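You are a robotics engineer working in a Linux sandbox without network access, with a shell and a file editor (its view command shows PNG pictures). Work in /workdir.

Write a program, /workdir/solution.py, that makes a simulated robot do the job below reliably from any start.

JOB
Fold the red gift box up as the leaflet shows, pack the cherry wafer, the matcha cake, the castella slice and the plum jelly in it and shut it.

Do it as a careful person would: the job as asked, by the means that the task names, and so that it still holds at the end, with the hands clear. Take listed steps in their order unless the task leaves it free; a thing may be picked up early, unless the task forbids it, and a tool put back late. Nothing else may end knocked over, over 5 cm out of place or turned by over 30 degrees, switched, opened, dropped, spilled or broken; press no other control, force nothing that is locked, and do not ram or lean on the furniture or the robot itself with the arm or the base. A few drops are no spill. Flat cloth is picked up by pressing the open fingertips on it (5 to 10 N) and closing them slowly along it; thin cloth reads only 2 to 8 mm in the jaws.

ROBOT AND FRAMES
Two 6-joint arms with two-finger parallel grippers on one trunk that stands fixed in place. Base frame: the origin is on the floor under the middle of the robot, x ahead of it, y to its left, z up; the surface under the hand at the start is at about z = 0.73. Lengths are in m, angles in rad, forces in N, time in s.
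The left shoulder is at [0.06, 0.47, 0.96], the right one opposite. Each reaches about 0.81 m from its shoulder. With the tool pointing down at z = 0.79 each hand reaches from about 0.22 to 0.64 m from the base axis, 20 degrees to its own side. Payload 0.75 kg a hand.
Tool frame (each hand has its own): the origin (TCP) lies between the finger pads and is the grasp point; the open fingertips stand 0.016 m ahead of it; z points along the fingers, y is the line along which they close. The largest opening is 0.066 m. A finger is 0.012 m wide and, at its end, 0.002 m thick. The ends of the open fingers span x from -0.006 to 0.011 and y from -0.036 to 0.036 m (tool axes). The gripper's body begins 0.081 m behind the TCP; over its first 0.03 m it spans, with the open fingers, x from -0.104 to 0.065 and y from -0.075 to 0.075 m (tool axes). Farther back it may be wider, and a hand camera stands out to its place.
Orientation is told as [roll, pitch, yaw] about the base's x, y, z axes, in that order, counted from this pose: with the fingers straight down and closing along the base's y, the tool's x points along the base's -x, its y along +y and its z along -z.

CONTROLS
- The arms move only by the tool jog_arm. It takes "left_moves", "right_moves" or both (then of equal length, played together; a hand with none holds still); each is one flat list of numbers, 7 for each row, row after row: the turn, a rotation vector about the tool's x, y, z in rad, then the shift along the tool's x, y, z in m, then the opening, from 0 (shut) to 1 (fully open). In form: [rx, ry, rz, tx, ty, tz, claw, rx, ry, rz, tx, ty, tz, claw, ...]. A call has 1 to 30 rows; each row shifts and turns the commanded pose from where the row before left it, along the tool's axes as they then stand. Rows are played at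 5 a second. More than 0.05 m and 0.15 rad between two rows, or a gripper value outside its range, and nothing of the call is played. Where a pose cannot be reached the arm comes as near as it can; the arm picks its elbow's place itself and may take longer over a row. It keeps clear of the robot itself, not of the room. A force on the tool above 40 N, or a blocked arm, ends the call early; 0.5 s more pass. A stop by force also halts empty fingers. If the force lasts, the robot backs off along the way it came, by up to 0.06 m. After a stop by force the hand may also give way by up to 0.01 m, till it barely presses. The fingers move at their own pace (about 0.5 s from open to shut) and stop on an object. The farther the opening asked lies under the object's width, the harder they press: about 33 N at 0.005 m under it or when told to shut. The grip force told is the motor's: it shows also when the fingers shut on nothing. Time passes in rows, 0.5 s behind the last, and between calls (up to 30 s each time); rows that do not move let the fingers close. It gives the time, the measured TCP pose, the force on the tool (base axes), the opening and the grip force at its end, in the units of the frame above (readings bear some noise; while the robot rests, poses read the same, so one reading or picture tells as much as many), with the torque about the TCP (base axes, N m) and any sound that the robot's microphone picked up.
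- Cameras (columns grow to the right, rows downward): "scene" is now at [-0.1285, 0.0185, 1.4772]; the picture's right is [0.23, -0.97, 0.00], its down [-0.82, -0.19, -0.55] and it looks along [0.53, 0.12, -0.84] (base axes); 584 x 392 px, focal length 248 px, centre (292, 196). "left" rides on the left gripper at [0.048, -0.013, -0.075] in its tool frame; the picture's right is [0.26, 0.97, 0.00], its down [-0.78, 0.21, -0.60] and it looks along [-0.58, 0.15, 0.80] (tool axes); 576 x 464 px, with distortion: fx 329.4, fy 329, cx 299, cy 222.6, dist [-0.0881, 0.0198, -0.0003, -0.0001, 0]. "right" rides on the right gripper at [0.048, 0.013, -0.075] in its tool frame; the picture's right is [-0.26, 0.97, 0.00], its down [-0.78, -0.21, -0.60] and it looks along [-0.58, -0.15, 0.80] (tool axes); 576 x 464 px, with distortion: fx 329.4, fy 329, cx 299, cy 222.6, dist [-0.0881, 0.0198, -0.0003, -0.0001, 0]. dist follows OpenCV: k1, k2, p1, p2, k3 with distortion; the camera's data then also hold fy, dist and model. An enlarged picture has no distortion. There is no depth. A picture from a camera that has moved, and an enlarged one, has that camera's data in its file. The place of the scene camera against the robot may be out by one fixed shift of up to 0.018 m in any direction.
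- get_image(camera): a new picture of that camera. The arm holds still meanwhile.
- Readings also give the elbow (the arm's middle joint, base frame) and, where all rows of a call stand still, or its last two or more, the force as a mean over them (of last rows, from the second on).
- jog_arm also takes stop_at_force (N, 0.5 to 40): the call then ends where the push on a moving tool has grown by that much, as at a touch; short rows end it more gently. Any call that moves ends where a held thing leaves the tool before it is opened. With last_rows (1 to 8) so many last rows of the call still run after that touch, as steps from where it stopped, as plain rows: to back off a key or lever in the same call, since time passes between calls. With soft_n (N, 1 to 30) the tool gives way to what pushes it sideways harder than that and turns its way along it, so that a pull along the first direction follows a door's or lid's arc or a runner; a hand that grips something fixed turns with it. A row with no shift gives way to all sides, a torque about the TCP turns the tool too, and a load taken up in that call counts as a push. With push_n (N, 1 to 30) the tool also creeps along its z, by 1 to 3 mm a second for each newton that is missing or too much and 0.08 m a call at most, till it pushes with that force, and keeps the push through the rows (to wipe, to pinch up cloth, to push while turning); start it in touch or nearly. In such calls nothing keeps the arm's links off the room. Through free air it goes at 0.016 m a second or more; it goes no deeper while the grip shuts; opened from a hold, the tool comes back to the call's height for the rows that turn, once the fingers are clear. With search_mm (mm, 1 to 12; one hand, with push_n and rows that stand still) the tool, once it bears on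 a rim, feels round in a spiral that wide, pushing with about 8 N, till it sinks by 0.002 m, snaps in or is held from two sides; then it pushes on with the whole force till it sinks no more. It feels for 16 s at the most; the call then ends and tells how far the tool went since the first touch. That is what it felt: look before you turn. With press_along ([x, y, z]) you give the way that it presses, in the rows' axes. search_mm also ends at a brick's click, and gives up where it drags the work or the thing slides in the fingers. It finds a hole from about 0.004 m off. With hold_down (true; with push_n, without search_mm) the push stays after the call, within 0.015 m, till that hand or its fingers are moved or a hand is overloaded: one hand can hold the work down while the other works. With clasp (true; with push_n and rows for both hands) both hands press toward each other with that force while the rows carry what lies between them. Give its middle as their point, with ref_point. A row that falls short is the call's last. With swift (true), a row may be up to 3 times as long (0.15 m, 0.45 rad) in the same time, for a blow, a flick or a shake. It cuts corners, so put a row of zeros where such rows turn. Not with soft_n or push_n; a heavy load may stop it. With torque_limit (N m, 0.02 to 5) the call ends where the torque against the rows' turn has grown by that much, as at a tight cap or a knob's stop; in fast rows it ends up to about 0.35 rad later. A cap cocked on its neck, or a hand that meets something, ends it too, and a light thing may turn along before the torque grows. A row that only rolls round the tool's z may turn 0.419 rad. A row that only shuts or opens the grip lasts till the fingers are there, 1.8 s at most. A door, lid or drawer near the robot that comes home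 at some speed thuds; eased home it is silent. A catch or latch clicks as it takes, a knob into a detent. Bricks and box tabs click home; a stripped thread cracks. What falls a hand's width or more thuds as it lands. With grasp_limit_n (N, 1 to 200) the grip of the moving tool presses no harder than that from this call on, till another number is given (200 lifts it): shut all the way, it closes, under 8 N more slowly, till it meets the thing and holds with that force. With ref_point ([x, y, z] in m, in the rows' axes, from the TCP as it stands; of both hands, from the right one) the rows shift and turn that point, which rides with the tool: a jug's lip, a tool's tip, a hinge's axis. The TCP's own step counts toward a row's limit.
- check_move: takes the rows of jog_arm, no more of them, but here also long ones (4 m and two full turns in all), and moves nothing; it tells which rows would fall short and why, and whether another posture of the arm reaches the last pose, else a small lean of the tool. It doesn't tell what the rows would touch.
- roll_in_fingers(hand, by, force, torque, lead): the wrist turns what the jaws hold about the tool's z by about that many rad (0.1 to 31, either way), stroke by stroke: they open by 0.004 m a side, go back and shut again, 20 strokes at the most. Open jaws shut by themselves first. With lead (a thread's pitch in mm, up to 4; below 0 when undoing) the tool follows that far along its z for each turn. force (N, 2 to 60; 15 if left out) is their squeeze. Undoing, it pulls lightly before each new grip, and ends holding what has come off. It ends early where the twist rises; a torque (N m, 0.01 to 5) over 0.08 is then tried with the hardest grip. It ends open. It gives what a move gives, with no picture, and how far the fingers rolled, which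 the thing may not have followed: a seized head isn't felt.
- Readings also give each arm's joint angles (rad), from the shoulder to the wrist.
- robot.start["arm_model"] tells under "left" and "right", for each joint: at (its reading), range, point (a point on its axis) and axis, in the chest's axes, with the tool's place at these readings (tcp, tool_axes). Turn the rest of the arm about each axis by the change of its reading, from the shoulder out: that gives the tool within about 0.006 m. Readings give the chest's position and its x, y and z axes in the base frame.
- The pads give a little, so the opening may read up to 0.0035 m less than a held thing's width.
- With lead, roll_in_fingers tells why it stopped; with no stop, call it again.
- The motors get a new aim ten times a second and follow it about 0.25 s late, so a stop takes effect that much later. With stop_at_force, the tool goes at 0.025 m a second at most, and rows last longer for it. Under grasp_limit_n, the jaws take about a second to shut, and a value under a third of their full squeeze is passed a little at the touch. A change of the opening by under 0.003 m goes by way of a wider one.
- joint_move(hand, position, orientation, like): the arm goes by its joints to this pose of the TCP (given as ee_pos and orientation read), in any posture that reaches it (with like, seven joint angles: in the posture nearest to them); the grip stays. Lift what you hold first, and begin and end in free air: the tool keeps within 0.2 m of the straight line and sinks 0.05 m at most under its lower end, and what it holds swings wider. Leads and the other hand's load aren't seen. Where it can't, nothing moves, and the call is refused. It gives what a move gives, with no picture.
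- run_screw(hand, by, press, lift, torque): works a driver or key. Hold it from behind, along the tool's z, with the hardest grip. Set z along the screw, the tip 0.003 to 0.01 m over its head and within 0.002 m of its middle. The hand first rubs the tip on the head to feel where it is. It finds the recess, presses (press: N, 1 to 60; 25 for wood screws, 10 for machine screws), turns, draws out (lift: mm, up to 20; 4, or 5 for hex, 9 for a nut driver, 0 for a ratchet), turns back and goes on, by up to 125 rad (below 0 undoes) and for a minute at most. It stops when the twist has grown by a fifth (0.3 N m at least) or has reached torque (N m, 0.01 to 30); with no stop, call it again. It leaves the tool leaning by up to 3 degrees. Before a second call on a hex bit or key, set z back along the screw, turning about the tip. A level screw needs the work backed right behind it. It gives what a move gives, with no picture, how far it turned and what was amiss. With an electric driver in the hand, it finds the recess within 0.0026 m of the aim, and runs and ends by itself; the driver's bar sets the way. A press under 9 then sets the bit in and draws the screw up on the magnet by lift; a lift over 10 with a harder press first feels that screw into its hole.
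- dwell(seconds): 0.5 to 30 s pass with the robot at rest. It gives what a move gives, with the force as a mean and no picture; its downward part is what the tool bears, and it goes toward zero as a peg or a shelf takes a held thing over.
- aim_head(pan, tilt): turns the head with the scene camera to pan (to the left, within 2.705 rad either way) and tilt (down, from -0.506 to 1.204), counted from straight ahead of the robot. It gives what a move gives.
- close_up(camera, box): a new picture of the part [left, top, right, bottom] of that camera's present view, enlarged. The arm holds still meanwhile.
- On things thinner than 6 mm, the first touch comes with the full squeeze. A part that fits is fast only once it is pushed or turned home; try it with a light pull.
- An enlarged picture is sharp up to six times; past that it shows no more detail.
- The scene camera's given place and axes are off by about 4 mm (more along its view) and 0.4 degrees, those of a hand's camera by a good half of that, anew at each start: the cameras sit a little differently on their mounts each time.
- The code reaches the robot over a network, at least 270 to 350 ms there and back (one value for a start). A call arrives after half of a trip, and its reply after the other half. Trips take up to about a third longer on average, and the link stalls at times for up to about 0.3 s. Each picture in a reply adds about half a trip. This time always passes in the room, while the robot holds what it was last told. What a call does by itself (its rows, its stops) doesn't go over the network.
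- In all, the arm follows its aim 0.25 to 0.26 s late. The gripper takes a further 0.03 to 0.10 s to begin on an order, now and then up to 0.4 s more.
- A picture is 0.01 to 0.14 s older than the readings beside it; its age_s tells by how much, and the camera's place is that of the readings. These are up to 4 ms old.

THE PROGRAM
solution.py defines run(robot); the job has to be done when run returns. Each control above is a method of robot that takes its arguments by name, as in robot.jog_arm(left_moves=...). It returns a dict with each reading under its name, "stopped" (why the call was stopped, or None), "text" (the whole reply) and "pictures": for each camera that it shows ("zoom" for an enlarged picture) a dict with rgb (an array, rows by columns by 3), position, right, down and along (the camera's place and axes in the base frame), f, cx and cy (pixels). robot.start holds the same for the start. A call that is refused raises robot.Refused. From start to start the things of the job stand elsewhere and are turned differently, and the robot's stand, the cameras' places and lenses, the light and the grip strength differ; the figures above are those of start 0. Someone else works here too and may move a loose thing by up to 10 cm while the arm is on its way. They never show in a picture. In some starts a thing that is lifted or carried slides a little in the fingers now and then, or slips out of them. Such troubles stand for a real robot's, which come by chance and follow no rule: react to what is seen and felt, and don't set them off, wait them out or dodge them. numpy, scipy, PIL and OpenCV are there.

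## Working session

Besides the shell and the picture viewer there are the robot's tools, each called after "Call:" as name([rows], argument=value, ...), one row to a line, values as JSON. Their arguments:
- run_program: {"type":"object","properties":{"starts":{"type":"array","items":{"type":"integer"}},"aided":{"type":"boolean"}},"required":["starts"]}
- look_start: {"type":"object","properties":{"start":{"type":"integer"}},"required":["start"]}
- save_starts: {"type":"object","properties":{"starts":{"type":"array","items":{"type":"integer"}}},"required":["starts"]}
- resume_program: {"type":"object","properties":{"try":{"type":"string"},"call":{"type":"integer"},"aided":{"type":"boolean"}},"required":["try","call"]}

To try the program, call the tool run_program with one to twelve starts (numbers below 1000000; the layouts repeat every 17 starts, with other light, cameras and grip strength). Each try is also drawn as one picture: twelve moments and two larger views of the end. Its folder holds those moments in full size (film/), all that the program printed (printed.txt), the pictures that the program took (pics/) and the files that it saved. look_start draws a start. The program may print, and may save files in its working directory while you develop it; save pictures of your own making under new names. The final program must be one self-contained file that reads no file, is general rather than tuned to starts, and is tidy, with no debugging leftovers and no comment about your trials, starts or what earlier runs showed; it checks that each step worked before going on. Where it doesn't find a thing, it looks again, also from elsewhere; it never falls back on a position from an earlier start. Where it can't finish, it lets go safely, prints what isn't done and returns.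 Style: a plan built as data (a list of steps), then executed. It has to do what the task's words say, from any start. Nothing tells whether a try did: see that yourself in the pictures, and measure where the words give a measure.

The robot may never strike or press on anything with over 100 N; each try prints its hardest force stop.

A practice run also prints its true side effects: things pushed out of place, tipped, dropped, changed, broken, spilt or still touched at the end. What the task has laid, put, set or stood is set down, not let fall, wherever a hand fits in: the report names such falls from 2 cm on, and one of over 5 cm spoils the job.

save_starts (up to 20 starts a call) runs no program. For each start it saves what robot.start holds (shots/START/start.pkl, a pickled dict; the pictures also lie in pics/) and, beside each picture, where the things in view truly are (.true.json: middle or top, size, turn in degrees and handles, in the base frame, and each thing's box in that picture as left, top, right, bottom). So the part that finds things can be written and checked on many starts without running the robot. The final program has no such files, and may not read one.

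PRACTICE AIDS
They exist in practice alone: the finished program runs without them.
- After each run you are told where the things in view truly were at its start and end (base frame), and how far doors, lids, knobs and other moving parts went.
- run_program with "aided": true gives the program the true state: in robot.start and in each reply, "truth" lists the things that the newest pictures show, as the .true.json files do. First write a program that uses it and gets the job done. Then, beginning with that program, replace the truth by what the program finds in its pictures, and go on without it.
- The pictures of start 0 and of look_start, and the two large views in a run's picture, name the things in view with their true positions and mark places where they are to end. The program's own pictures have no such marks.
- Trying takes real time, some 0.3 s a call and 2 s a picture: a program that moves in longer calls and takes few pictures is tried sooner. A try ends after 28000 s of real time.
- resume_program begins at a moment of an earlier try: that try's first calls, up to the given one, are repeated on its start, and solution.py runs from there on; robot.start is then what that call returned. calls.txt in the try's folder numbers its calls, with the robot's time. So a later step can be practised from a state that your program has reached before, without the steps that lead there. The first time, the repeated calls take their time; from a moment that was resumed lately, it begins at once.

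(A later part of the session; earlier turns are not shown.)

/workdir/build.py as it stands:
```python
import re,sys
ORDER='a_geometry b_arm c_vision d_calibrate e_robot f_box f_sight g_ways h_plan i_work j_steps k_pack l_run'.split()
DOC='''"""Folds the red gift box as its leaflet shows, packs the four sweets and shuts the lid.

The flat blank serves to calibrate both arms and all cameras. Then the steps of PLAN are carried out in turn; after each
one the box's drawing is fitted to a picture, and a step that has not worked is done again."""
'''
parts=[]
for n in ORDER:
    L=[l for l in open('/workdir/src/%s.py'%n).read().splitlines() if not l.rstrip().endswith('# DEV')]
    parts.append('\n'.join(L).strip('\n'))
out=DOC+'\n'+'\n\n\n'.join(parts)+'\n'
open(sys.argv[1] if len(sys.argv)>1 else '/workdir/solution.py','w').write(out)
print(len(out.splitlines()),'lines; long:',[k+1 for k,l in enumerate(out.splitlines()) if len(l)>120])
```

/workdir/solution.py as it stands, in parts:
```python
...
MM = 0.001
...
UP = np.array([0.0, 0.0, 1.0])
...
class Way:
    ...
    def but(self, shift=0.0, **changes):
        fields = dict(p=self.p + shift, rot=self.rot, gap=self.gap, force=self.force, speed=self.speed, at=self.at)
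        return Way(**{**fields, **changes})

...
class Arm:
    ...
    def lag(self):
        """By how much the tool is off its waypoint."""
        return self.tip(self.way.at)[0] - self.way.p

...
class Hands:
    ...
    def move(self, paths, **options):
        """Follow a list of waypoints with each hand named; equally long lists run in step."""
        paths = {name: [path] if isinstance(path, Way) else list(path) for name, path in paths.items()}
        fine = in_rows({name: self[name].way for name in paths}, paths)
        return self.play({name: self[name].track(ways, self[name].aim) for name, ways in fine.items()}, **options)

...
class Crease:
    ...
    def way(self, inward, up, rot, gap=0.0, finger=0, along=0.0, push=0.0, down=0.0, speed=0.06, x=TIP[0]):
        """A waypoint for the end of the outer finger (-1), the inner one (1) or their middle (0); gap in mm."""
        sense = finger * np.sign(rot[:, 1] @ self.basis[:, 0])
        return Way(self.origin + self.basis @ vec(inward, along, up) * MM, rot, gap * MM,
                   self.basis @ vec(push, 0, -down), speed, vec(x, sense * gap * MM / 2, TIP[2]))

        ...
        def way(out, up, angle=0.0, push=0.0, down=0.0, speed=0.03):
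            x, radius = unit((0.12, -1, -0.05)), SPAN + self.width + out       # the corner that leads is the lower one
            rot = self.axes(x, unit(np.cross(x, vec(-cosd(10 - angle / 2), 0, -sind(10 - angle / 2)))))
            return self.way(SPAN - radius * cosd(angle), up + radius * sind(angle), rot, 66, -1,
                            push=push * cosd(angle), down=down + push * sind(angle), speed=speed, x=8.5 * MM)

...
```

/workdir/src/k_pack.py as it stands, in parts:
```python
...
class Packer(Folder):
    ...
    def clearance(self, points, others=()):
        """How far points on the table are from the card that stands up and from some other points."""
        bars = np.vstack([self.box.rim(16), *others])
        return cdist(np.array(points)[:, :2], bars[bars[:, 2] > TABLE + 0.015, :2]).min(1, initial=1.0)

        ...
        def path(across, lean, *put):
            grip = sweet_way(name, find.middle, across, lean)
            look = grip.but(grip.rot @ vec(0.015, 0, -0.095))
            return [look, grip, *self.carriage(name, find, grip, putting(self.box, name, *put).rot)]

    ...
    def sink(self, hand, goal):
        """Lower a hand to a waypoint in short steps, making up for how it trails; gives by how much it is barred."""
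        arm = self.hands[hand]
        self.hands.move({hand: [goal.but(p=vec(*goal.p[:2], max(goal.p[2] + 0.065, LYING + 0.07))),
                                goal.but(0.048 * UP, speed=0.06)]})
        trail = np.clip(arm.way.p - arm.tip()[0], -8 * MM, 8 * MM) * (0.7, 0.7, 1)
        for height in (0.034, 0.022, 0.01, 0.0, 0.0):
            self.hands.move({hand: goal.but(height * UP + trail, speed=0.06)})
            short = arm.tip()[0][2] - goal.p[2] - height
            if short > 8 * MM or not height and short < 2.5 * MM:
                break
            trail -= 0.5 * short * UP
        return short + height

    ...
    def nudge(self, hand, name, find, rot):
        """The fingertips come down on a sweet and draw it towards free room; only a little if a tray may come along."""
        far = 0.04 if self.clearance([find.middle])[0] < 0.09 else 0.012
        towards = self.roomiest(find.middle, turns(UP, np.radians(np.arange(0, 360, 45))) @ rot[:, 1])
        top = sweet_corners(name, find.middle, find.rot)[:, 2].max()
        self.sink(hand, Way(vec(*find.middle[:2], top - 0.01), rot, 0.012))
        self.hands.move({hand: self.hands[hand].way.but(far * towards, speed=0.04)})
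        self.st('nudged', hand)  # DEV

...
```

Call:
run_program(starts=[1026,1033,1036,1006], aided=true)

```text
start 1026: the program ran to its end; ended at 407 s after 212 calls; force stops 3, the hardest at 40 N; side effects: none; picture: runs/091_start1026/film.png
truly, at the start (base frame, m): red gift box middle [0.454, -0.016, 0.731], turned 5.0 degrees; cherry wafer middle [0.376, 0.439, 0.743], turned -66.0 degrees; red gift box inside top [0.454, -0.014, 0.733], turned 5.0 degrees; matcha cake middle [0.369, -0.412, 0.743], turned 13.0 degrees; castella slice middle [0.469, 0.476, 0.743], turned -71.0 degrees; plum jelly middle [0.341, -0.316, 0.743], turned 22.0 degrees; red gift box left front ear middle [0.349, -0.134, 0.731], turned to -0.0 degrees (shut 90.0, open 0.0); red gift box left side middle [0.339, -0.027, 0.731], turned to 0.0 degrees (shut 90.0, open 0.0); red gift box front wall middle [0.464, -0.121, 0.731], turned to -0.0 degrees (shut 90.0, open 0.0); red gift box wall top middle [0.466, -0.148, 0.731], turned to -0.0 degrees (shut 90.0, open 0.0); red gift box inner wall middle [0.469, -0.175, 0.731], turned to 0.0 degrees (shut 90.0, open 0.0); red gift box left lid wing middle [0.329, 0.183, 0.731], turned to 0.0 degrees (shut 90.0, open 0.0); red gift box lid middle [0.434, 0.19, 0.731], turned to 0.0 degrees (shut 90.0, open 0.0); red gift box lid flap middle [0.425, 0.285, 0.731], turned to 0.0 degrees (shut 90.0, open 0.0); red gift box left back ear middle [0.329, 0.078, 0.731], turned to 0.0 degrees (shut 90.0, open 0.0); red gift box back wall middle [0.444, 0.09, 0.731], turned to -0.0 degrees (shut 90.0, open 0.0)
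truly, at the end (base frame, m): red gift box middle [0.454, -0.016, 0.731], turned 5.0 degrees; cherry wafer middle [0.376, 0.439, 0.743], turned -66.0 degrees; red gift box inside top [0.454, -0.014, 0.733], turned 5.0 degrees; matcha cake middle [0.42, -0.049, 0.742], turned -177.0 degrees; castella slice middle [0.469, 0.476, 0.743], turned -71.0 degrees; plum jelly middle [0.33, -0.295, 0.743], turned 30.0 degrees; brown sweets tray middle [0.356, -0.364, 0.737], turned 16.0 degrees; black sweets tray middle [0.423, 0.458, 0.737], turned -69.0 degrees; red gift box lid flap middle [0.425, 0.285, 0.731], turned to -0.0 degrees (shut 90.0, open 0.0); red gift box left lid wing middle [0.329, 0.183, 0.731], turned to 0.0 degrees (shut 90.0, open 0.0); red gift box lid middle [0.434, 0.19, 0.731], turned to -0.0 degrees (shut 90.0, open 0.0); red gift box left front ear middle [0.349, -0.134, 0.732], turned to 0.0 degrees (shut 90.0, open 0.0); red gift box inner wall middle [0.469, -0.175, 0.732], turned to 0.0 degrees (shut 90.0, open 0.0); red gift box wall top middle [0.466, -0.148, 0.732], turned to 0.0 degrees (shut 90.0, open 0.0); red gift box right lid wing middle [0.539, 0.203, 0.731], turned to 0.0 degrees (shut 90.0, open 0.0); red gift box front wall middle [0.464, -0.121, 0.731], turned to 0.0 degrees (shut 90.0, open 0.0)
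truly, parts that move: red gift box left front ear turns from 90 (shut) to 0 (open) degrees: -0 at the start, -0 to -0 on the way, 0 at the end; red gift box left side turns from 90 (shut) to 0 (open) degrees: 0 at the start, 0 to 0 on the way, 0 at the end; red gift box front wall turns from 90 (shut) to 0 (open) degrees: -0 at the start, -0 to -0 on the way, 0 at the end; red gift box wall top turns from 90 (shut) to 0 (open) degrees: -0 at the start, -0 to -0 on the way, 0 at the end; red gift box inner wall turns from 90 (shut) to 0 (open) degrees: 0 at the start, 0 to 0 on the way, 0 at the end; red gift box left lid wing turns from 90 (shut) to 0 (open) degrees: 0 at the start, 0 to 0 on the way, 0 at the end; red gift box lid turns from 90 (shut) to 0 (open) degrees: 0 at the start, 0 to 0 on the way, -0 at the end; red gift box lid flap turns from 90 (shut) to 0 (open) degrees: 0 at the start, 0 to 0 on the way, -0 at the end

start 1033: the program ran to its end; ended at 235 s after 128 calls; force stops 0; side effects: none; picture: runs/091_start1033/film.png
truly, at the start (base frame, m): red gift box middle [0.396, 0.076, 0.731], turned 147.0 degrees; cherry wafer middle [0.387, 0.398, 0.743], turned -44.0 degrees; red gift box inside top [0.395, 0.074, 0.733], turned 147.0 degrees; matcha cake middle [0.35, -0.353, 0.743], turned -117.0 degrees; castella slice middle [0.46, 0.467, 0.743], turned -49.0 degrees; plum jelly middle [0.442, -0.392, 0.743], turned -108.0 degrees; red gift box right front ear middle [0.359, 0.229, 0.731], turned to -0.0 degrees (shut 90.0, open 0.0); red gift box right side middle [0.3, 0.139, 0.731], turned to 0.0 degrees (shut 90.0, open 0.0); red gift box front wall middle [0.454, 0.164, 0.731], turned to -0.0 degrees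 (shut 90.0, open 0.0); red gift box wall top middle [0.469, 0.187, 0.731], turned to -0.0 degrees (shut 90.0, open 0.0); red gift box inner wall middle [0.484, 0.209, 0.731], turned to -0.0 degrees (shut 90.0, open 0.0); red gift box lid middle [0.283, -0.097, 0.731], turned to -0.0 degrees (shut 90.0, open 0.0); red gift box lid flap middle [0.23, -0.177, 0.731], turned to 0.0 degrees (shut 90.0, open 0.0); red gift box right lid wing middle [0.193, -0.042, 0.731], turned to 0.0 degrees (shut 90.0, open 0.0); red gift box back wall middle [0.338, -0.013, 0.731], turned to -0.0 degrees (shut 90.0, open 0.0); red gift box left lid wing middle [0.37, -0.157, 0.731], turned to 0.0 degrees (shut 90.0, open 0.0)
truly, at the end (base frame, m): red gift box middle [0.396, 0.076, 0.731], turned 147.0 degrees; cherry wafer middle [0.387, 0.398, 0.743], turned -44.0 degrees; red gift box inside top [0.395, 0.074, 0.733], turned 147.0 degrees; matcha cake middle [0.351, 0.068, 0.742], turned 146.0 degrees; castella slice middle [0.46, 0.467, 0.743], turned -49.0 degrees; plum jelly middle [0.466, -0.398, 0.743], turned -113.0 degrees; brown sweets tray middle [0.397, -0.372, 0.737], turned -113.0 degrees; black sweets tray middle [0.424, 0.433, 0.737], turned -47.0 degrees; red gift box right front ear middle [0.359, 0.229, 0.732], turned to -0.0 degrees (shut 90.0, open 0.0); red gift box lid flap middle [0.23, -0.177, 0.731], turned to -0.0 degrees (shut 90.0, open 0.0); red gift box left lid wing middle [0.37, -0.157, 0.731], turned to 0.0 degrees (shut 90.0, open 0.0); red gift box inner wall middle [0.484, 0.209, 0.731], turned to -0.0 degrees (shut 90.0, open 0.0); red gift box right side middle [0.3, 0.139, 0.731], turned to 0.0 degrees (shut 90.0, open 0.0); red gift box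 wall top middle [0.469, 0.187, 0.731], turned to -0.0 degrees (shut 90.0, open 0.0); red gift box front wall middle [0.454, 0.164, 0.731], turned to -0.0 degrees (shut 90.0, open 0.0); red gift box lid middle [0.283, -0.097, 0.731], turned to -0.0 degrees (shut 90.0, open 0.0)
truly, parts that move: red gift box right front ear turns from 90 (shut) to 0 (open) degrees: -0 at the start, -0 to -0 on the way, -0 at the end; red gift box right side turns from 90 (shut) to 0 (open) degrees: 0 at the start, 0 to 0 on the way, 0 at the end; red gift box front wall turns from 90 (shut) to 0 (open) degrees: -0 at the start, -0 to -0 on the way, -0 at the end; red gift box wall top turns from 90 (shut) to 0 (open) degrees: -0 at the start, -0 to -0 on the way, -0 at the end; red gift box inner wall turns from 90 (shut) to 0 (open) degrees: -0 at the start, -0 to -0 on the way, -0 at the end; red gift box lid turns from 90 (shut) to 0 (open) degrees: -0 at the start, -0 to -0 on the way, -0 at the end; red gift box lid flap turns from 90 (shut) to 0 (open) degrees: 0 at the start, 0 to 0 on the way, -0 at the end; red gift box right lid wing turns from 90 (shut) to 0 (open) degrees: 0 at the start, 0 to 0 on the way, 0 at the end

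start 1036: the program ran to its end; ended at 169 s after 96 calls; force stops 0; side effects: none; picture: runs/091_start1036/film.png
truly, at the start (base frame, m): red gift box middle [0.454, -0.033, 0.731], turned -2.0 degrees; cherry wafer middle [0.415, 0.379, 0.743], turned 87.0 degrees; red gift box inside top [0.454, -0.031, 0.733], turned -2.0 degrees; matcha cake middle [0.459, -0.363, 0.743], turned -79.0 degrees; castella slice middle [0.315, 0.39, 0.743], turned 82.0 degrees; plum jelly middle [0.555, -0.337, 0.743], turned -70.0 degrees; red gift box left front ear middle [0.336, -0.137, 0.731], turned to -0.0 degrees (shut 90.0, open 0.0); red gift box wall top middle [0.45, -0.166, 0.731], turned to -0.0 degrees (shut 90.0, open 0.0); red gift box front wall middle [0.451, -0.139, 0.731], turned to -0.0 degrees (shut 90.0, open 0.0); red gift box inner wall middle [0.45, -0.193, 0.731], turned to 0.0 degrees (shut 90.0, open 0.0); red gift box left side middle [0.339, -0.029, 0.731], turned to 0.0 degrees (shut 90.0, open 0.0); red gift box right front ear middle [0.567, -0.144, 0.731], turned to -0.0 degrees (shut 90.0, open 0.0); red gift box right side middle [0.57, -0.036, 0.731], turned to 0.0 degrees (shut 90.0, open 0.0); brown sweets tray middle [0.507, -0.35, 0.737], turned -75.0 degrees; red gift box left back ear middle [0.342, 0.076, 0.731], turned to 0.0 degrees (shut 90.0, open 0.0); red gift box back wall middle [0.457, 0.073, 0.731], turned to -0.0 degrees (shut 90.0, open 0.0)
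truly, at the end (base frame, m): red gift box middle [0.454, -0.033, 0.731], turned -2.0 degrees; cherry wafer middle [0.415, 0.379, 0.743], turned 87.0 degrees; red gift box inside top [0.454, -0.031, 0.733], turned -2.0 degrees; matcha cake middle [0.421, -0.06, 0.742], turned -2.0 degrees; castella slice middle [0.315, 0.39, 0.743], turned 82.0 degrees; plum jelly middle [0.567, -0.328, 0.743], turned -73.0 degrees; black sweets tray middle [0.365, 0.385, 0.737], turned 84.0 degrees; brown sweets tray middle [0.507, -0.35, 0.737], turned -75.0 degrees; red gift box lid flap middle [0.463, 0.269, 0.731], turned to -0.0 degrees (shut 90.0, open 0.0); red gift box left lid wing middle [0.355, 0.18, 0.731], turned to 0.0 degrees (shut 90.0, open 0.0); red gift box inner wall middle [0.45, -0.193, 0.732], turned to -0.0 degrees (shut 90.0, open 0.0); red gift box left front ear middle [0.336, -0.137, 0.732], turned to 0.0 degrees (shut 90.0, open 0.0); red gift box wall top middle [0.45, -0.166, 0.732], turned to 0.0 degrees (shut 90.0, open 0.0); red gift box lid middle [0.46, 0.173, 0.732], turned to -0.0 degrees (shut 90.0, open 0.0); red gift box front wall middle [0.451, -0.139, 0.732], turned to 0.0 degrees (shut 90.0, open 0.0); red gift box left back ear middle [0.342, 0.076, 0.732], turned to 0.0 degrees (shut 90.0, open 0.0)
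truly, parts that move: red gift box left front ear turns from 90 (shut) to 0 (open) degrees: -0 at the start, -0 to -0 on the way, 0 at the end; red gift box wall top turns from 90 (shut) to 0 (open) degrees: -0 at the start, -0 to -0 on the way, 0 at the end; red gift box front wall turns from 90 (shut) to 0 (open) degrees: -0 at the start, -0 to -0 on the way, 0 at the end; red gift box inner wall turns from 90 (shut) to 0 (open) degrees: 0 at the start, 0 to 0 on the way, -0 at the end; red gift box left side turns from 90 (shut) to 0 (open) degrees: 0 at the start, 0 to 0 on the way, 0 at the end; red gift box right front ear turns from 90 (shut) to 0 (open) degrees: -0 at the start, -0 to -0 on the way, 0 at the end; red gift box right side turns from 90 (shut) to 0 (open) degrees: 0 at the start, 0 to 0 on the way, 0 at the end; red gift box left back ear turns from 90 (shut) to 0 (open) degrees: 0 at the start, 0 to 0 on the way, 0 at the end

start 1006: the program ran to its end; ended at 275 s after 159 calls; force stops 0; side effects: none; picture: runs/091_start1006/film.png
truly, at the start (base frame, m): red gift box middle [0.495, -0.038, 0.731], turned 12.0 degrees; cherry wafer middle [0.364, 0.458, 0.743], turned 179.0 degrees; red gift box inside top [0.495, -0.036, 0.733], turned 12.0 degrees; matcha cake middle [0.445, -0.398, 0.743], turned 171.0 degrees; castella slice middle [0.357, 0.359, 0.743], turned 174.0 degrees; plum jelly middle [0.437, -0.497, 0.743], turned -180.0 degrees; red gift box left front ear middle [0.404, -0.167, 0.731], turned to -0.0 degrees (shut 90.0, open 0.0); red gift box left lid wing middle [0.348, 0.145, 0.731], turned to 0.0 degrees (shut 90.0, open 0.0); red gift box left back ear middle [0.36, 0.041, 0.731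], turned to 0.0 degrees (shut 90.0, open 0.0); red gift box left side middle [0.382, -0.062, 0.731], turned to 0.0 degrees (shut 90.0, open 0.0); red gift box wall top middle [0.522, -0.168, 0.731], turned to -0.0 degrees (shut 90.0, open 0.0); red gift box front wall middle [0.517, -0.141, 0.731], turned to -0.0 degrees (shut 90.0, open 0.0); red gift box inner wall middle [0.528, -0.194, 0.731], turned to -0.0 degrees (shut 90.0, open 0.0); red gift box lid middle [0.452, 0.164, 0.731], turned to 0.0 degrees (shut 90.0, open 0.0); red gift box back wall middle [0.473, 0.066, 0.731], turned to -0.0 degrees (shut 90.0, open 0.0); red gift box lid flap middle [0.432, 0.258, 0.731], turned to 0.0 degrees (shut 90.0, open 0.0)
truly, at the end (base frame, m): red gift box middle [0.494, -0.038, 0.731], turned 12.0 degrees; cherry wafer middle [0.364, 0.458, 0.743], turned 179.0 degrees; red gift box inside top [0.494, -0.036, 0.733], turned 12.0 degrees; matcha cake middle [0.467, -0.072, 0.742], turned -166.0 degrees; castella slice middle [0.357, 0.359, 0.743], turned 174.0 degrees; plum jelly middle [0.439, -0.516, 0.743], turned 173.0 degrees; black sweets tray middle [0.36, 0.408, 0.737], turned 176.0 degrees; brown sweets tray middle [0.442, -0.447, 0.737], turned 175.0 degrees; red gift box lid flap middle [0.432, 0.258, 0.731], turned to 0.0 degrees (shut 90.0, open 0.0); red gift box left front ear middle [0.403, -0.167, 0.732], turned to 0.0 degrees (shut 90.0, open 0.0); red gift box left lid wing middle [0.348, 0.145, 0.731], turned to 0.0 degrees (shut 90.0, open 0.0); red gift box lid middle [0.452, 0.164, 0.731], turned to -0.0 degrees (shut 90.0, open 0.0); red gift box inner wall middle [0.527, -0.195, 0.732], turned to -0.0 degrees (shut 90.0, open 0.0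); red gift box wall top middle [0.521, -0.168, 0.732], turned to -0.0 degrees (shut 90.0, open 0.0); red gift box front wall middle [0.516, -0.142, 0.731], turned to 0.0 degrees (shut 90.0, open 0.0); red gift box right lid wing middle [0.554, 0.189, 0.731], turned to 0.0 degrees (shut 90.0, open 0.0)
truly, parts that move: red gift box left front ear turns from 90 (shut) to 0 (open) degrees: -0 at the start, -0 to -0 on the way, 0 at the end; red gift box left lid wing turns from 90 (shut) to 0 (open) degrees: 0 at the start, 0 to 0 on the way, 0 at the end; red gift box left back ear turns from 90 (shut) to 0 (open) degrees: 0 at the start, 0 to 0 on the way, 0 at the end; red gift box left side turns from 90 (shut) to 0 (open) degrees: 0 at the start, 0 to 0 on the way, 0 at the end; red gift box wall top turns from 90 (shut) to 0 (open) degrees: -0 at the start, -0 to -0 on the way, -0 at the end; red gift box front wall turns from 90 (shut) to 0 (open) degrees: -0 at the start, -0 to -0 on the way, 0 at the end; red gift box inner wall turns from 90 (shut) to 0 (open) degrees: -0 at the start, -0 to -0 on the way, -0 at the end; red gift box lid turns from 90 (shut) to 0 (open) degrees: 0 at the start, 0 to 0 on the way, -0 at the end
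```

```bash
cd /workdir; cp solution.py /tmp/hem.py; python3 build.py; for d in $(ls -d runs/* | tail -4); do echo "## $d"; grep -v "^LOC\|^calib" $d/log.txt | cut -c1-210; done
```

```text
2482 lines; long: []
## runs/091_start1006
END cpu 5 69 #40  box [0.495, -0.038, 0.731] 12 tilt 0   
== pack the matcha cake 69 #42  box [0.495, -0.038, 0.731] 12 tilt 0; matcha [0.445, -0.398, 0.743] 171 tilt 0; plum j [0.437, -0.497, 0.743] -180 tilt 0   
  sweet matcha cake 0.69 0.95 [-1.  2.  0.]
grip 94 #54  r lag [-0.4  0.7 -1.9] w39.4 box [0.495, -0.038, 0.731] 12 tilt 0; matcha [0.446, -0.397, 0.744] 171 tilt 0; plum j [0.437, -0.497, 0.743] -180 tilt 0   
  packed? matcha cake 0.0 [-53. -35.   0.]
Could not yet pack the matcha cake: HEMMED on purpose.
== pack the matcha cake 121 #69  box [0.495, -0.038, 0.731] 12 tilt 0; matcha [0.444, -0.468, 0.743] -96 tilt 0; plum j [0.433, -0.512, 0.743] 175 tilt 0   
  sweet matcha cake 0.77 0.94 [-1.  1.  0.]
  survey 0.91 [ 4. -0. -1.] [0.02 0.1  1.  ]
nudged 165 #94  r lag [ -3.  -10.   11.1] w12.2 box [0.495, -0.038, 0.731] 12 tilt 0; matcha [0.445, -0.468, 0.743] -96 tilt 0; plum j [0.435, -0.513, 0.743] 174 tilt 0   
  packed? matcha cake 0.0 [-53. -35.   0.]
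Could not yet pack the matcha cake: the jaws could not take the matcha cake.
== pack the matcha cake 171 #100  box [0.495, -0.038, 0.731] 12 tilt 0; matcha [0.448, -0.466, 0.743] -95 tilt 0; plum j [0.436, -0.512, 0.743] 174 tilt 0   
  sweet matcha cake 0.77 0.95 [-3.  2.  0.]
  survey 0.93 [ 3. -1.  1.] [-0.    0.15  0.99]
nudged 215 #125  r lag [-2.4 -9.7 10.9] w12.3 box [0.495, -0.038, 0.731] 12 tilt 0; matcha [0.452, -0.464, 0.743] -96 tilt 0; plum j [0.439, -0.514, 0.743] 174 tilt 0   
  packed? matcha cake 0.0 [-53. -35.   0.]
Could not yet pack the matcha cake: the jaws could not take the matcha cake.
== pack the matcha cake 221 #131  box [0.495, -0.038, 0.731] 12 tilt 0; matcha [0.455, -0.46, 0.743] -95 tilt 0; plum j [0.439, -0.513, 0.743] 174 tilt 0   
  sweet matcha cake 0.77 0.95 [-3.  2.  0.]
  survey 0.95 [ 2. -1. -1.] [0.02 0.1  1.  ]
grip 258 #151  r lag [ 2.7  0.9 -1.3] w39.7 box [0.495, -0.038, 0.731] 12 tilt 0; matcha [0.454, -0.46, 0.743] -95 tilt 0; plum j [0.439, -0.516, 0.743] 173 tilt 0   
leg 262 #152  r lag [-3.2  3.2 -3.1] w39.6 box [0.495, -0.038, 0.731] 12 tilt 0; matcha [0.463, -0.067, 0.78] -165 tilt 0; plum j [0.439, -0.516, 0.743] 173 tilt 0   
  held 0.9 [-0.  3.  0.]
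leg 265 #154  r lag [-0.6  0.5 -0.6] w39.6 box [0.495, -0.038, 0.731] 12 tilt 0; matcha [0.467, -0.072, 0.743] -166 tilt 0; plum j [0.439, -0.516, 0.743] 173 tilt 0   
  packed? matcha cake 0.67 [ 5. -0.  0.]
END cpu 14 273 #159  box [0.494, -0.038, 0.731] 12 tilt 0; matcha [0.467, -0.072, 0.742] -166 tilt 0; plum j [0.439, -0.516, 0.743] 173 tilt 0   
## runs/091_start1026
END cpu 5 70 #40  box [0.454, -0.016, 0.731] 5 tilt 0   
== pack the matcha cake 70 #42  box [0.454, -0.016, 0.731] 5 tilt 0; matcha [0.369, -0.412, 0.743] 13 tilt 0; plum j [0.341, -0.316, 0.743] 22 tilt 0   
  sweet matcha cake 0.72 0.9 [-4.  4.  0.]
grip 95 #54  r lag [-1.8 -0.3 -1.4] w39.6 box [0.454, -0.016, 0.731] 5 tilt 0; matcha [0.367, -0.413, 0.743] 13 tilt 0; plum j [0.341, -0.316, 0.743] 22 tilt 0   
  packed? matcha cake 0.0 [-49. -41.   0.]
Could not yet pack the matcha cake: HEMMED on purpose.
== pack the matcha cake 122 #69  box [0.454, -0.016, 0.731] 5 tilt 0; matcha [0.362, -0.344, 0.743] 123 tilt 0; plum j [0.334, -0.309, 0.743] 30 tilt 0   
  sweet matcha cake 0.68 0.9 [-4.  3.  0.]
  survey 0.9 [ 3.  2. -0.] [-0.06  0.05  1.  ]
FAULT stopped in row 1 (right hand): the force on the tool passed its limit at 40 N (the readings are from after the stop); the commanded pose is now the measured one
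  packed? matcha cake 0.0 [-49. -41.   0.]
Could not yet pack the matcha cake: a move ended early (stopped in row 1 (right hand): the force on the tool passed its limit at 40 N (the readings are from after the stop); the commanded pose is now the measur
== pack the matcha cake 174 #96  box [0.454, -0.016, 0.731] 5 tilt 0; matcha [0.362, -0.344, 0.743] 123 tilt 0; plum j [0.333, -0.306, 0.743] 30 tilt 0   
  sweet matcha cake 0.68 0.91 [-4.  4.  0.]
  survey 0.92 [ 1.  1. -1.] [-0.02  0.08  1.  ]
FAULT stopped in row 1 (right hand): the force on the tool passed its limit at 40 N (the readings are from after the stop); the commanded pose is now the measured one
  packed? matcha cake 0.0 [-49. -41.   0.]
Could not yet pack the matcha cake: a move ended early (stopped in row 1 (right hand): the force on the tool passed its limit at 40 N (the readings are from after the stop); the commanded pose is now the measur
== pack the matcha cake 226 #123  box [0.454, -0.016, 0.731] 5 tilt 0; matcha [0.362, -0.344, 0.743] 123 tilt 0; plum j [0.332, -0.302, 0.743] 30 tilt 0   
  sweet matcha cake 0.69 0.91 [-4.  4.  0.]
  survey 0.91 [ 2.  1. -2.] [-0.    0.06  1.  ]
FAULT stopped in row 1 (right hand): the force on the tool passed its limit at 40 N (the readings are from after the stop); the commanded pose is now the measured one
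  packed? matcha cake 0.0 [-49. -41.   0.]
Could not yet pack the matcha cake: a move ended early (stopped in row 1 (right hand): the force on the tool passed its limit at 40 N (the readings are from after the stop); the commanded pose is now the measur
== pack the matcha cake 278 #150  box [0.454, -0.016, 0.731] 5 tilt 0; matcha [0.362, -0.344, 0.743] 123 tilt 0; plum j [0.331, -0.298, 0.743] 30 tilt 0   
  sweet matcha cake 0.69 0.9 [-4.  4.  0.]
  survey 0.92 [ 2.  0. -2.] [-0.02  0.04  1.  ]
nudged 333 #176  r lag [-6.3  9.2 12.7] w12.0 box [0.454, -0.016, 0.731] 5 tilt 0; matcha [0.364, -0.343, 0.743] 123 tilt 0; plum j [0.33, -0.295, 0.743] 30 tilt 0   
  packed? matcha cake 0.0 [-49. -41.   0.]
Could not yet pack the matcha cake: the jaws could not take the matcha cake.
== pack the matcha cake 340 #182  box [0.454, -0.016, 0.731] 5 tilt 0; matcha [0.371, -0.351, 0.743] 122 tilt 0; plum j [0.33, -0.295, 0.743] 30 tilt 0   
  sweet matcha cake 0.7 0.9 [-7.  4.  0.]
  sweet matcha cake 0.9 0.89 [2. 1. 0.]
  survey 0.93 [ 1.  0. -2.] [-0.05  0.03  1.  ]
grip 390 #204  r lag [-2.1 -0.1  1.1] w39.8 box [0.454, -0.016, 0.731] 5 tilt 0; matcha [0.37, -0.35, 0.743] 123 tilt 0; plum j [0.33, -0.295, 0.743] 30 tilt 0   
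leg 394 #205  r lag [-1.4 -0.9  0.1] w39.8 box [0.454, -0.016, 0.731] 5 tilt 0; matcha [0.421, -0.05, 0.783] -177 tilt 0; plum j [0.33, -0.295, 0.743] 30 tilt 0   
  held 0.84 [-0. -3.  0.]
leg 397 #207  r lag [-1.7 -2.3 -0.5] w39.8 box [0.454, -0.016, 0.731] 5 tilt 0; matcha [0.42, -0.049, 0.742] -177 tilt 0; plum j [0.33, -0.295, 0.743] 30 tilt 0   
  packed? matcha cake 0.69 [ 7. -3.  0.]
END cpu 20 405 #212  box [0.454, -0.016, 0.731] 5 tilt 0; matcha [0.42, -0.049, 0.742] -177 tilt 0; plum j [0.33, -0.295, 0.743] 30 tilt 0   
## runs/091_start1033
END cpu 5 68 #40  box [0.396, 0.076, 0.731] 147 tilt 0   
== pack the matcha cake 68 #42  box [0.396, 0.076, 0.731] 147 tilt 0; matcha [0.35, -0.353, 0.743] -117 tilt 0; plum j [0.442, -0.392, 0.743] -108 tilt 0   
  sweet matcha cake 0.74 0.86 [-3.  2.  0.]
grip 96 #55  r lag [-0.4 -0.2 -0.5] w39.4 box [0.396, 0.076, 0.731] 147 tilt 0; matcha [0.35, -0.353, 0.743] -117 tilt 0; plum j [0.442, -0.392, 0.743] -108 tilt 0   
  packed? matcha cake 0.0 [-13.  62.   0.]
Could not yet pack the matcha cake: HEMMED on purpose.
== pack the matcha cake 122 #70  box [0.396, 0.076, 0.731] 147 tilt 0; matcha [0.416, -0.381, 0.743] 155 tilt 0; plum j [0.456, -0.399, 0.743] -113 tilt 0   
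  sweet matcha cake 0.68 0.86 [-5.  4.  0.]
  survey 0.91 [ 1. -1. -1.] [0.05 0.06 1.  ]
nudged 168 #95  r lag [14.5 -5.8 12.8] w11.8 box [0.396, 0.076, 0.731] 147 tilt 0; matcha [0.421, -0.379, 0.743] 155 tilt 0; plum j [0.466, -0.398, 0.743] -113 tilt 0   
  packed? matcha cake 0.0 [-13.  62.   0.]
Could not yet pack the matcha cake: the jaws could not take the matcha cake.
== pack the matcha cake 176 #101  box [0.396, 0.076, 0.731] 147 tilt 0; matcha [0.4, -0.375, 0.743] 155 tilt 0; plum j [0.466, -0.398, 0.743] -113 tilt 0   
  sweet matcha cake 0.67 0.82 [-4.  4.  0.]
  survey 0.91 [ 1. -1. -3.] [0.04 0.01 1.  ]
grip 215 #120  r lag [ 1.1  0.  -0.9] w39.7 box [0.396, 0.076, 0.731] 147 tilt 0; matcha [0.401, -0.375, 0.743] 156 tilt 0; plum j [0.466, -0.398, 0.743] -113 tilt 0   
leg 222 #121  r lag [ 0.5  1.6 -0.1] w39.7 box [0.396, 0.076, 0.731] 147 tilt 0; matcha [0.346, 0.062, 0.782] 146 tilt 0; plum j [0.466, -0.398, 0.743] -113 tilt 0   
  held 0.76 [-0.  5.  0.]
leg 225 #123  r lag [0.7 0.2 0.8] w39.7 box [0.396, 0.076, 0.731] 147 tilt 0; matcha [0.35, 0.067, 0.743] 146 tilt 0; plum j [0.466, -0.398, 0.743] -113 tilt 0   
  packed? matcha cake 0.69 [ 4. -5.  0.]
END cpu 12 232 #128  box [0.396, 0.076, 0.731] 147 tilt 0; matcha [0.351, 0.068, 0.742] 146 tilt 0; plum j [0.466, -0.398, 0.743] -113 tilt 0   
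## runs/091_start1036
END cpu 5 66 #40  box [0.454, -0.033, 0.731] -2 tilt 0   
== pack the matcha cake 66 #42  box [0.454, -0.033, 0.731] -2 tilt 0; matcha [0.459, -0.363, 0.743] -79 tilt 0; plum j [0.555, -0.337, 0.743] -70 tilt 0   
  sweet matcha cake 0.77 0.91 [0. 1. 0.]
grip 88 #54  r lag [-1.4 -0.8 -1.7] w39.3 box [0.454, -0.033, 0.731] -2 tilt 0; matcha [0.489, -0.356, 0.744] -77 tilt 0; plum j [0.555, -0.337, 0.743] -70 tilt 0   
  packed? matcha cake 0.0 [-44. -46.   0.]
Could not yet pack the matcha cake: HEMMED on purpose.
== pack the matcha cake 117 #69  box [0.454, -0.033, 0.731] -2 tilt 0; matcha [0.506, -0.33, 0.743] 49 tilt 0; plum j [0.567, -0.328, 0.743] -73 tilt 0   
  sweet matcha cake 0.77 0.92 [-2.  2.  0.]
  survey 0.95 [ 1.  1. -1.] [0.13 0.   0.99]
grip 152 #88  r lag [-0.7 -1.  -4.2] w39.3 box [0.454, -0.033, 0.731] -2 tilt 0; matcha [0.508, -0.329, 0.743] 50 tilt 0; plum j [0.567, -0.328, 0.743] -73 tilt 0   
leg 156 #89  r lag [ 0.4  1.2 -2.7] w39.3 box [0.454, -0.033, 0.731] -2 tilt 0; matcha [0.421, -0.059, 0.78] -2 tilt 0; plum j [0.567, -0.328, 0.743] -73 tilt 0   
  held 0.83 [ 0. -1.  0.]
leg 158 #91  r lag [ 0.1 -1.1 -0.1] w39.3 box [0.454, -0.033, 0.731] -2 tilt 0; matcha [0.421, -0.06, 0.742] -2 tilt 0; plum j [0.567, -0.328, 0.743] -73 tilt 0   
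  packed? matcha cake 0.7 [4. 1. 0.]
END cpu 9 167 #96  box [0.454, -0.033, 0.731] -2 tilt 0; matcha [0.421, -0.06, 0.742] -2 tilt 0; plum j [0.567, -0.328, 0.743] -73 tilt 0   
```

```bash
cd /workdir; cat runs/08[2-5]*/log.txt | grep "^    sink" | python3 -c "
import sys,re,numpy as np,collections
D=collections.defaultdict(list);prev=None
for l in sys.stdin:
    n=[float(a) for a in re.findall(r'-?\d+\.?\d*',l)];k=n[0] if not(n[0]==0 and prev==0) else -1;prev=n[0];D[k].append(n[-1])
for k,v in D.items(): print(k,len(v),np.percentile(v,[0,5,50,90,95]),np.sort(v)[-22:])
"; awk '$1>=82 && $1<=96{printf "%s:%s:%s ", $1,$2,substr($4,1,3)}' runs/091_start1026/calls.txt
```

```text
0.034 171 [-2.7  -1.5  -0.1   0.8   1.05] [0.7 0.7 0.8 0.8 0.8 0.8 0.8 0.9 0.9 0.9 1.  1.  1.  1.1 1.2 1.2 1.2 1.3
 1.3 1.6 2.4 3.7]
0.022 171 [-2.3  -1.15  0.    0.9   1.5 ] [0.9 0.9 0.9 0.9 0.9 0.9 0.9 1.  1.1 1.1 1.4 1.4 1.5 1.5 1.5 1.6 1.6 1.8
 1.8 1.9 1.9 3. ]
0.01 171 [-3.1  -1.55 -0.1   0.9   1.15] [0.8 0.8 0.8 0.8 0.9 0.9 0.9 0.9 0.9 1.  1.  1.  1.1 1.2 1.2 1.2 1.3 1.3
 1.4 1.4 1.4 3.4]
0.0 171 [-2.4  -1.3  -0.1   1.1   2.35] [ 0.9  0.9  1.   1.1  1.1  1.1  1.1  1.1  1.3  1.3  1.7  1.9  2.3  2.4
  4.4  4.7  4.8  4.9  5.  10.5 10.5 12.3]
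-1 5 [4.1  4.2  4.6  4.76 4.78] [4.1 4.6 4.6 4.7 4.8]
82:153.7:get 83:158.8:jog 84:160.6:jog 85:161.8:jog 86:163.0:jog 87:164.1:jog 88:165.6:jog 89:168.1:jog 90:169.3:jog 91:172.0:jog 92:173.2:joi 93:174.3:joi 94:174.8:get 95:175.3:clo 96:176.5:clo 
```

```bash
cd /workdir/src; python3 - <<'E'
import sys;sys.path.insert(0,'/tmp');from sub import sub
sub('k_pack.py','(0.034, 0.022, 0.01, 0.0, 0.0)','(0.034, 0.022, 0.012, 0.004, 0.0, 0.0)')
sub('k_pack.py','if short > 8 * MM or','if short > 5.5 * MM or')
sub('k_pack.py','''        far = 0.04 if self.clearance([find.middle])[0] < 0.09 else 0.012
''','''        arm, far = self.hands[hand], 0.04 if self.clearance([find.middle])[0] < 0.09 else 0.016
''')
sub('k_pack.py','''        self.hands.move({hand: self.hands[hand].way.but(far * towards, speed=0.04)})
''','''        eased = arm.way.but(max(arm.lag()[2] - 6 * MM, 0.0) * UP)
        self.hands.move({hand: [eased, eased.but(far * towards, speed=0.04)]})
''')
E
cd ..; python3 build.py; python3 /tmp/lint.py solution.py | grep -v "unused local" | head -6; diff /tmp/sol_087.py solution.py; cp solution.py /tmp/sol_092.py; cp -r src /tmp/src_092; cp /tmp/hem.py solution.py
```

```text
2483 lines; long: []
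dups []
unused tops []
unused methods []
stored never read []
unknown attrs set()
[(2002, 'print("The tabs were not heard to click.")'), (2470, 'print("Could not yet %s: %s." % (step.words, trouble))'), (2481, 'print("Stopped: %s. Not done: %s." % (trouble, "; ".join(rest.words for rest in plan[k:])))'), (2483, 'print("The box is folded, packed and shut.")')]
696c696,698
<     """Mask of what has a sweet's colour, give or take some degrees of hue; a pale sweet may look white."""
---
>     """Mask of what has a sweet's colour, give or take some degrees of hue (twice as many in deep shade).
> 
>     A pale sweet may look white."""
698,700c700,703
<     (first, last), (pale, deep) = SWEETS[name].hues + vec(-slack, slack), SWEETS[name].saturations
<     mask = ((hue - first) % 360 < last - first) & (saturation > pale) & (saturation < deep)
<     mask &= light > np.where(saturation > 0.28, 0.12 if slack else 0.24, 0.7)
---
>     (first, last), (pale, deep) = SWEETS[name].hues, SWEETS[name].saturations
>     wider = np.where((light < 0.24) & (saturation > 0.5), 2 * slack, slack)
>     mask = ((hue - first + wider) % 360 < last - first + 2 * wider) & (saturation > pale) & (saturation < deep)
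>     mask &= light > np.where(saturation > 0.28, 0.1 if slack else 0.24, 0.7)
749c752,753
<             shots.append((view, np.where(seen, 1, 2 * unsure)[::2, ::2].astype(np.uint8), seen.sum() / 4))
---
>             kinds = np.select([seen > 0, unsure, view.smooth.max(2) < 72], [1, 2, 3])          # or look nearly black
>             shots.append((view, kinds[::2, ::2].astype(np.uint8), seen.sum() / 4))
759,760c763,764
<             missing, found, _ = cv2.calcHist([kinds], [0], shape, [3], [0, 3]).ravel()
<             overlap += found / (area + missing) / len(shots)
---
>             missing, found, _, dark = cv2.calcHist([kinds], [0], shape, [4], [0, 4]).ravel()
>             overlap += found / (area + missing + 0.2 * dark) / len(shots)
2124a2129
> UPRIGHT = (0.4, 0.4, 0.6, 0.0)      # cosine of the tilt under which a sweet is toppled, not nudged; try by try
2173a2179,2180
>     beside = ()             # points on the sweets that lie close to the one that is being packed
> 
2192a2200,2207
>     def neighbours(self, name, point):
>         """Points on the other sweets that lie close to a point."""
>         finds = [(other, self.look_closely(other, guess)) for other in SWEETS if other != name
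>                  for guess in sweet_guesses(self.scene, other, self.room.outline)[:1]
>                  if np.linalg.norm(guess - point) < 0.09]
>         outlines = [sweet_corners(other, find.middle, find.rot) for other, find in finds if find.score > SEEN]
>         return [(a + b) / 2 for corners in outlines for a, b in product(corners, corners)]
> 
2221,2224c2236,2239
<     def clearance(self, points):
<         """How far points on the table are from the card that stands up."""
<         rim = self.box.rim(16)
<         return cdist(np.array(points)[:, :2], rim[rim[:, 2] > TABLE + 0.015, :2]).min(1)
---
>     def clearance(self, points, others=()):
>         """How far points on the table are from the card that stands up and from some other points."""
>         bars = np.vstack([self.box.rim(16), *others])
>         return cdist(np.array(points)[:, :2], bars[bars[:, 2] > TABLE + 0.015, :2]).min(1, initial=1.0)
2248c2263
<                     + excess(self.clearance(fingers).min(), 0.025, 0.012))
---
>                     + excess(self.clearance(fingers, self.beside).min(), 0.025, 0.012))
2256c2271
<         hand = HANDS[int(find.middle[1] < 0)]
---
>         hand, self.beside = HANDS[int(find.middle[1] < 0)], self.neighbours(name, find.middle)
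2276c2291,2292
<         if on_edge(name, find) and abs(find.rot[2, 2]) < 0.4 and self.failures % 4 != 3:
---
>         flatness, room = abs(find.rot[2, 2]), self.clearance([find.middle], self.beside)[0]
>         if on_edge(name, find) and flatness < UPRIGHT[self.failures % len(UPRIGHT)]:
2278c2294
<         elif abs(find.rot[2, 2]) < cosd(15) or self.clearance([find.middle])[0] < 0.045 or self.failures > 2:
---
>         elif flatness < cosd(15) or room < 0.045 or self.failures > 2:
2288c2304
<         for height in (0.034, 0.022, 0.01, 0.0, 0.0):
---
>         for height in (0.034, 0.022, 0.012, 0.004, 0.0, 0.0):
2291c2307
<             if short > 8 * MM or not height and short < 2.5 * MM:
---
>             if short > 5.5 * MM or not height and short < 2.5 * MM:
2333,2334c2349,2350
<         """The one of some directions from a point that leads away from the card; others get their turn on failures."""
<         room = np.minimum(self.clearance(point + 0.04 * ways), 0.06)
---
>         """The one of some directions from a point that leads into free room; others get their turn on failures."""
>         room = np.minimum(self.clearance(point + 0.04 * ways, self.beside), 0.06)
2340c2356
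<         far = 0.04 if self.clearance([find.middle])[0] < 0.09 else 0.012
---
>         arm, far = self.hands[hand], 0.04 if self.clearance([find.middle])[0] < 0.09 else 0.016
2344c2360,2361
<         self.hands.move({hand: self.hands[hand].way.but(far * towards, speed=0.04)})
---
>         eased = arm.way.but(max(arm.lag()[2] - 6 * MM, 0.0) * UP)
>         self.hands.move({hand: [eased, eased.but(far * towards, speed=0.04)]})
2373c2390
< TRIES = 10
---
> TRIES = 14
```

Call:
run_program(starts=[1026,1006], aided=true)

```text
start 1026: the program ran to its end; ended at 253 s after 132 calls; force stops 0; side effects: none; picture: runs/092_start1026/film.png
truly, at the start (base frame, m): red gift box middle [0.454, -0.016, 0.731], turned 5.0 degrees; cherry wafer middle [0.376, 0.439, 0.743], turned -66.0 degrees; red gift box inside top [0.454, -0.014, 0.733], turned 5.0 degrees; matcha cake middle [0.369, -0.412, 0.743], turned 13.0 degrees; castella slice middle [0.469, 0.476, 0.743], turned -71.0 degrees; plum jelly middle [0.341, -0.316, 0.743], turned 22.0 degrees; red gift box left front ear middle [0.349, -0.134, 0.731], turned to -0.0 degrees (shut 90.0, open 0.0); red gift box left side middle [0.339, -0.027, 0.731], turned to 0.0 degrees (shut 90.0, open 0.0); red gift box front wall middle [0.464, -0.121, 0.731], turned to -0.0 degrees (shut 90.0, open 0.0); red gift box wall top middle [0.466, -0.148, 0.731], turned to -0.0 degrees (shut 90.0, open 0.0); red gift box inner wall middle [0.469, -0.175, 0.731], turned to 0.0 degrees (shut 90.0, open 0.0); red gift box left lid wing middle [0.329, 0.183, 0.731], turned to 0.0 degrees (shut 90.0, open 0.0); red gift box lid middle [0.434, 0.19, 0.731], turned to 0.0 degrees (shut 90.0, open 0.0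); red gift box lid flap middle [0.425, 0.285, 0.731], turned to 0.0 degrees (shut 90.0, open 0.0); red gift box left back ear middle [0.329, 0.078, 0.731], turned to 0.0 degrees (shut 90.0, open 0.0); red gift box back wall middle [0.444, 0.09, 0.731], turned to -0.0 degrees (shut 90.0, open 0.0)
truly, at the end (base frame, m): red gift box middle [0.454, -0.016, 0.731], turned 5.0 degrees; cherry wafer middle [0.376, 0.439, 0.743], turned -66.0 degrees; red gift box inside top [0.454, -0.014, 0.733], turned 5.0 degrees; matcha cake middle [0.418, -0.048, 0.742], turned -173.0 degrees; castella slice middle [0.469, 0.476, 0.743], turned -71.0 degrees; plum jelly middle [0.336, -0.306, 0.743], turned 27.0 degrees; brown sweets tray middle [0.356, -0.364, 0.737], turned 16.0 degrees; black sweets tray middle [0.423, 0.458, 0.737], turned -69.0 degrees; red gift box lid flap middle [0.425, 0.285, 0.731], turned to 0.0 degrees (shut 90.0, open 0.0); red gift box left lid wing middle [0.329, 0.183, 0.731], turned to 0.0 degrees (shut 90.0, open 0.0); red gift box lid middle [0.434, 0.19, 0.731], turned to 0.0 degrees (shut 90.0, open 0.0); red gift box left front ear middle [0.349, -0.134, 0.731], turned to 0.0 degrees (shut 90.0, open 0.0); red gift box inner wall middle [0.469, -0.175, 0.731], turned to 0.0 degrees (shut 90.0, open 0.0); red gift box wall top middle [0.466, -0.148, 0.731], turned to 0.0 degrees (shut 90.0, open 0.0); red gift box right lid wing middle [0.539, 0.203, 0.731], turned to 0.0 degrees (shut 90.0, open 0.0); red gift box left back ear middle [0.329, 0.078, 0.731], turned to 0.0 degrees (shut 90.0, open 0.0)
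truly, parts that move: red gift box left front ear turns from 90 (shut) to 0 (open) degrees: -0 at the start, -0 to -0 on the way, 0 at the end; red gift box left side turns from 90 (shut) to 0 (open) degrees: 0 at the start, 0 to 0 on the way, 0 at the end; red gift box front wall turns from 90 (shut) to 0 (open) degrees: -0 at the start, -0 to -0 on the way, 0 at the end; red gift box wall top turns from 90 (shut) to 0 (open) degrees: -0 at the start, -0 to -0 on the way, 0 at the end; red gift box inner wall turns from 90 (shut) to 0 (open) degrees: 0 at the start, 0 to 0 on the way, 0 at the end; red gift box left lid wing turns from 90 (shut) to 0 (open) degrees: 0 at the start, 0 to 0 on the way, 0 at the end; red gift box lid turns from 90 (shut) to 0 (open) degrees: 0 at the start, 0 to 0 on the way, 0 at the end; red gift box lid flap turns from 90 (shut) to 0 (open) degrees: 0 at the start, 0 to 0 on the way, 0 at the end

start 1006: the program ran to its end; ended at 229 s after 130 calls; force stops 0; side effects: none; picture: runs/092_start1006/film.png
truly, at the start (base frame, m): red gift box middle [0.495, -0.038, 0.731], turned 12.0 degrees; cherry wafer middle [0.364, 0.458, 0.743], turned 179.0 degrees; red gift box inside top [0.495, -0.036, 0.733], turned 12.0 degrees; matcha cake middle [0.445, -0.398, 0.743], turned 171.0 degrees; castella slice middle [0.357, 0.359, 0.743], turned 174.0 degrees; plum jelly middle [0.437, -0.497, 0.743], turned -180.0 degrees; red gift box left front ear middle [0.404, -0.167, 0.731], turned to -0.0 degrees (shut 90.0, open 0.0); red gift box left lid wing middle [0.348, 0.145, 0.731], turned to 0.0 degrees (shut 90.0, open 0.0); red gift box left back ear middle [0.36, 0.041, 0.731], turned to 0.0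 degrees (shut 90.0, open 0.0); red gift box left side middle [0.382, -0.062, 0.731], turned to 0.0 degrees (shut 90.0, open 0.0); red gift box wall top middle [0.522, -0.168, 0.731], turned to -0.0 degrees (shut 90.0, open 0.0); red gift box front wall middle [0.517, -0.141, 0.731], turned to -0.0 degrees (shut 90.0, open 0.0); red gift box inner wall middle [0.528, -0.194, 0.731], turned to -0.0 degrees (shut 90.0, open 0.0); red gift box lid middle [0.452, 0.164, 0.731], turned to 0.0 degrees (shut 90.0, open 0.0); red gift box back wall middle [0.473, 0.066, 0.731], turned to -0.0 degrees (shut 90.0, open 0.0); red gift box lid flap middle [0.432, 0.258, 0.731], turned to 0.0 degrees (shut 90.0, open 0.0)
truly, at the end (base frame, m): red gift box middle [0.495, -0.038, 0.731], turned 12.0 degrees; cherry wafer middle [0.364, 0.458, 0.743], turned 179.0 degrees; red gift box inside top [0.495, -0.036, 0.733], turned 12.0 degrees; matcha cake middle [0.469, -0.071, 0.742], turned -166.0 degrees; castella slice middle [0.357, 0.359, 0.743], turned 174.0 degrees; plum jelly middle [0.438, -0.512, 0.743], turned 172.0 degrees; black sweets tray middle [0.36, 0.408, 0.737], turned 176.0 degrees; brown sweets tray middle [0.441, -0.448, 0.737], turned 175.0 degrees; red gift box lid flap middle [0.432, 0.258, 0.731], turned to -0.0 degrees (shut 90.0, open 0.0); red gift box left front ear middle [0.404, -0.167, 0.731], turned to 0.0 degrees (shut 90.0, open 0.0); red gift box left lid wing middle [0.348, 0.145, 0.731], turned to 0.0 degrees (shut 90.0, open 0.0); red gift box lid middle [0.452, 0.164, 0.731], turned to -0.0 degrees (shut 90.0, open 0.0); red gift box inner wall middle [0.528, -0.194, 0.732], turned to -0.0 degrees (shut 90.0, open 0.0); red gift box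 wall top middle [0.522, -0.168, 0.732], turned to -0.0 degrees (shut 90.0, open 0.0); red gift box right lid wing middle [0.555, 0.189, 0.731], turned to 0.0 degrees (shut 90.0, open 0.0); red gift box front wall middle [0.517, -0.141, 0.731], turned to 0.0 degrees (shut 90.0, open 0.0)
truly, parts that move: red gift box left front ear turns from 90 (shut) to 0 (open) degrees: -0 at the start, -0 to -0 on the way, 0 at the end; red gift box left lid wing turns from 90 (shut) to 0 (open) degrees: 0 at the start, 0 to 0 on the way, 0 at the end; red gift box left back ear turns from 90 (shut) to 0 (open) degrees: 0 at the start, 0 to 0 on the way, 0 at the end; red gift box left side turns from 90 (shut) to 0 (open) degrees: 0 at the start, 0 to 0 on the way, 0 at the end; red gift box wall top turns from 90 (shut) to 0 (open) degrees: -0 at the start, -0 to -0 on the way, -0 at the end; red gift box front wall turns from 90 (shut) to 0 (open) degrees: -0 at the start, -0 to -0 on the way, 0 at the end; red gift box inner wall turns from 90 (shut) to 0 (open) degrees: -0 at the start, -0 to -0 on the way, -0 at the end; red gift box lid turns from 90 (shut) to 0 (open) degrees: 0 at the start, 0 to 0 on the way, -0 at the end
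```

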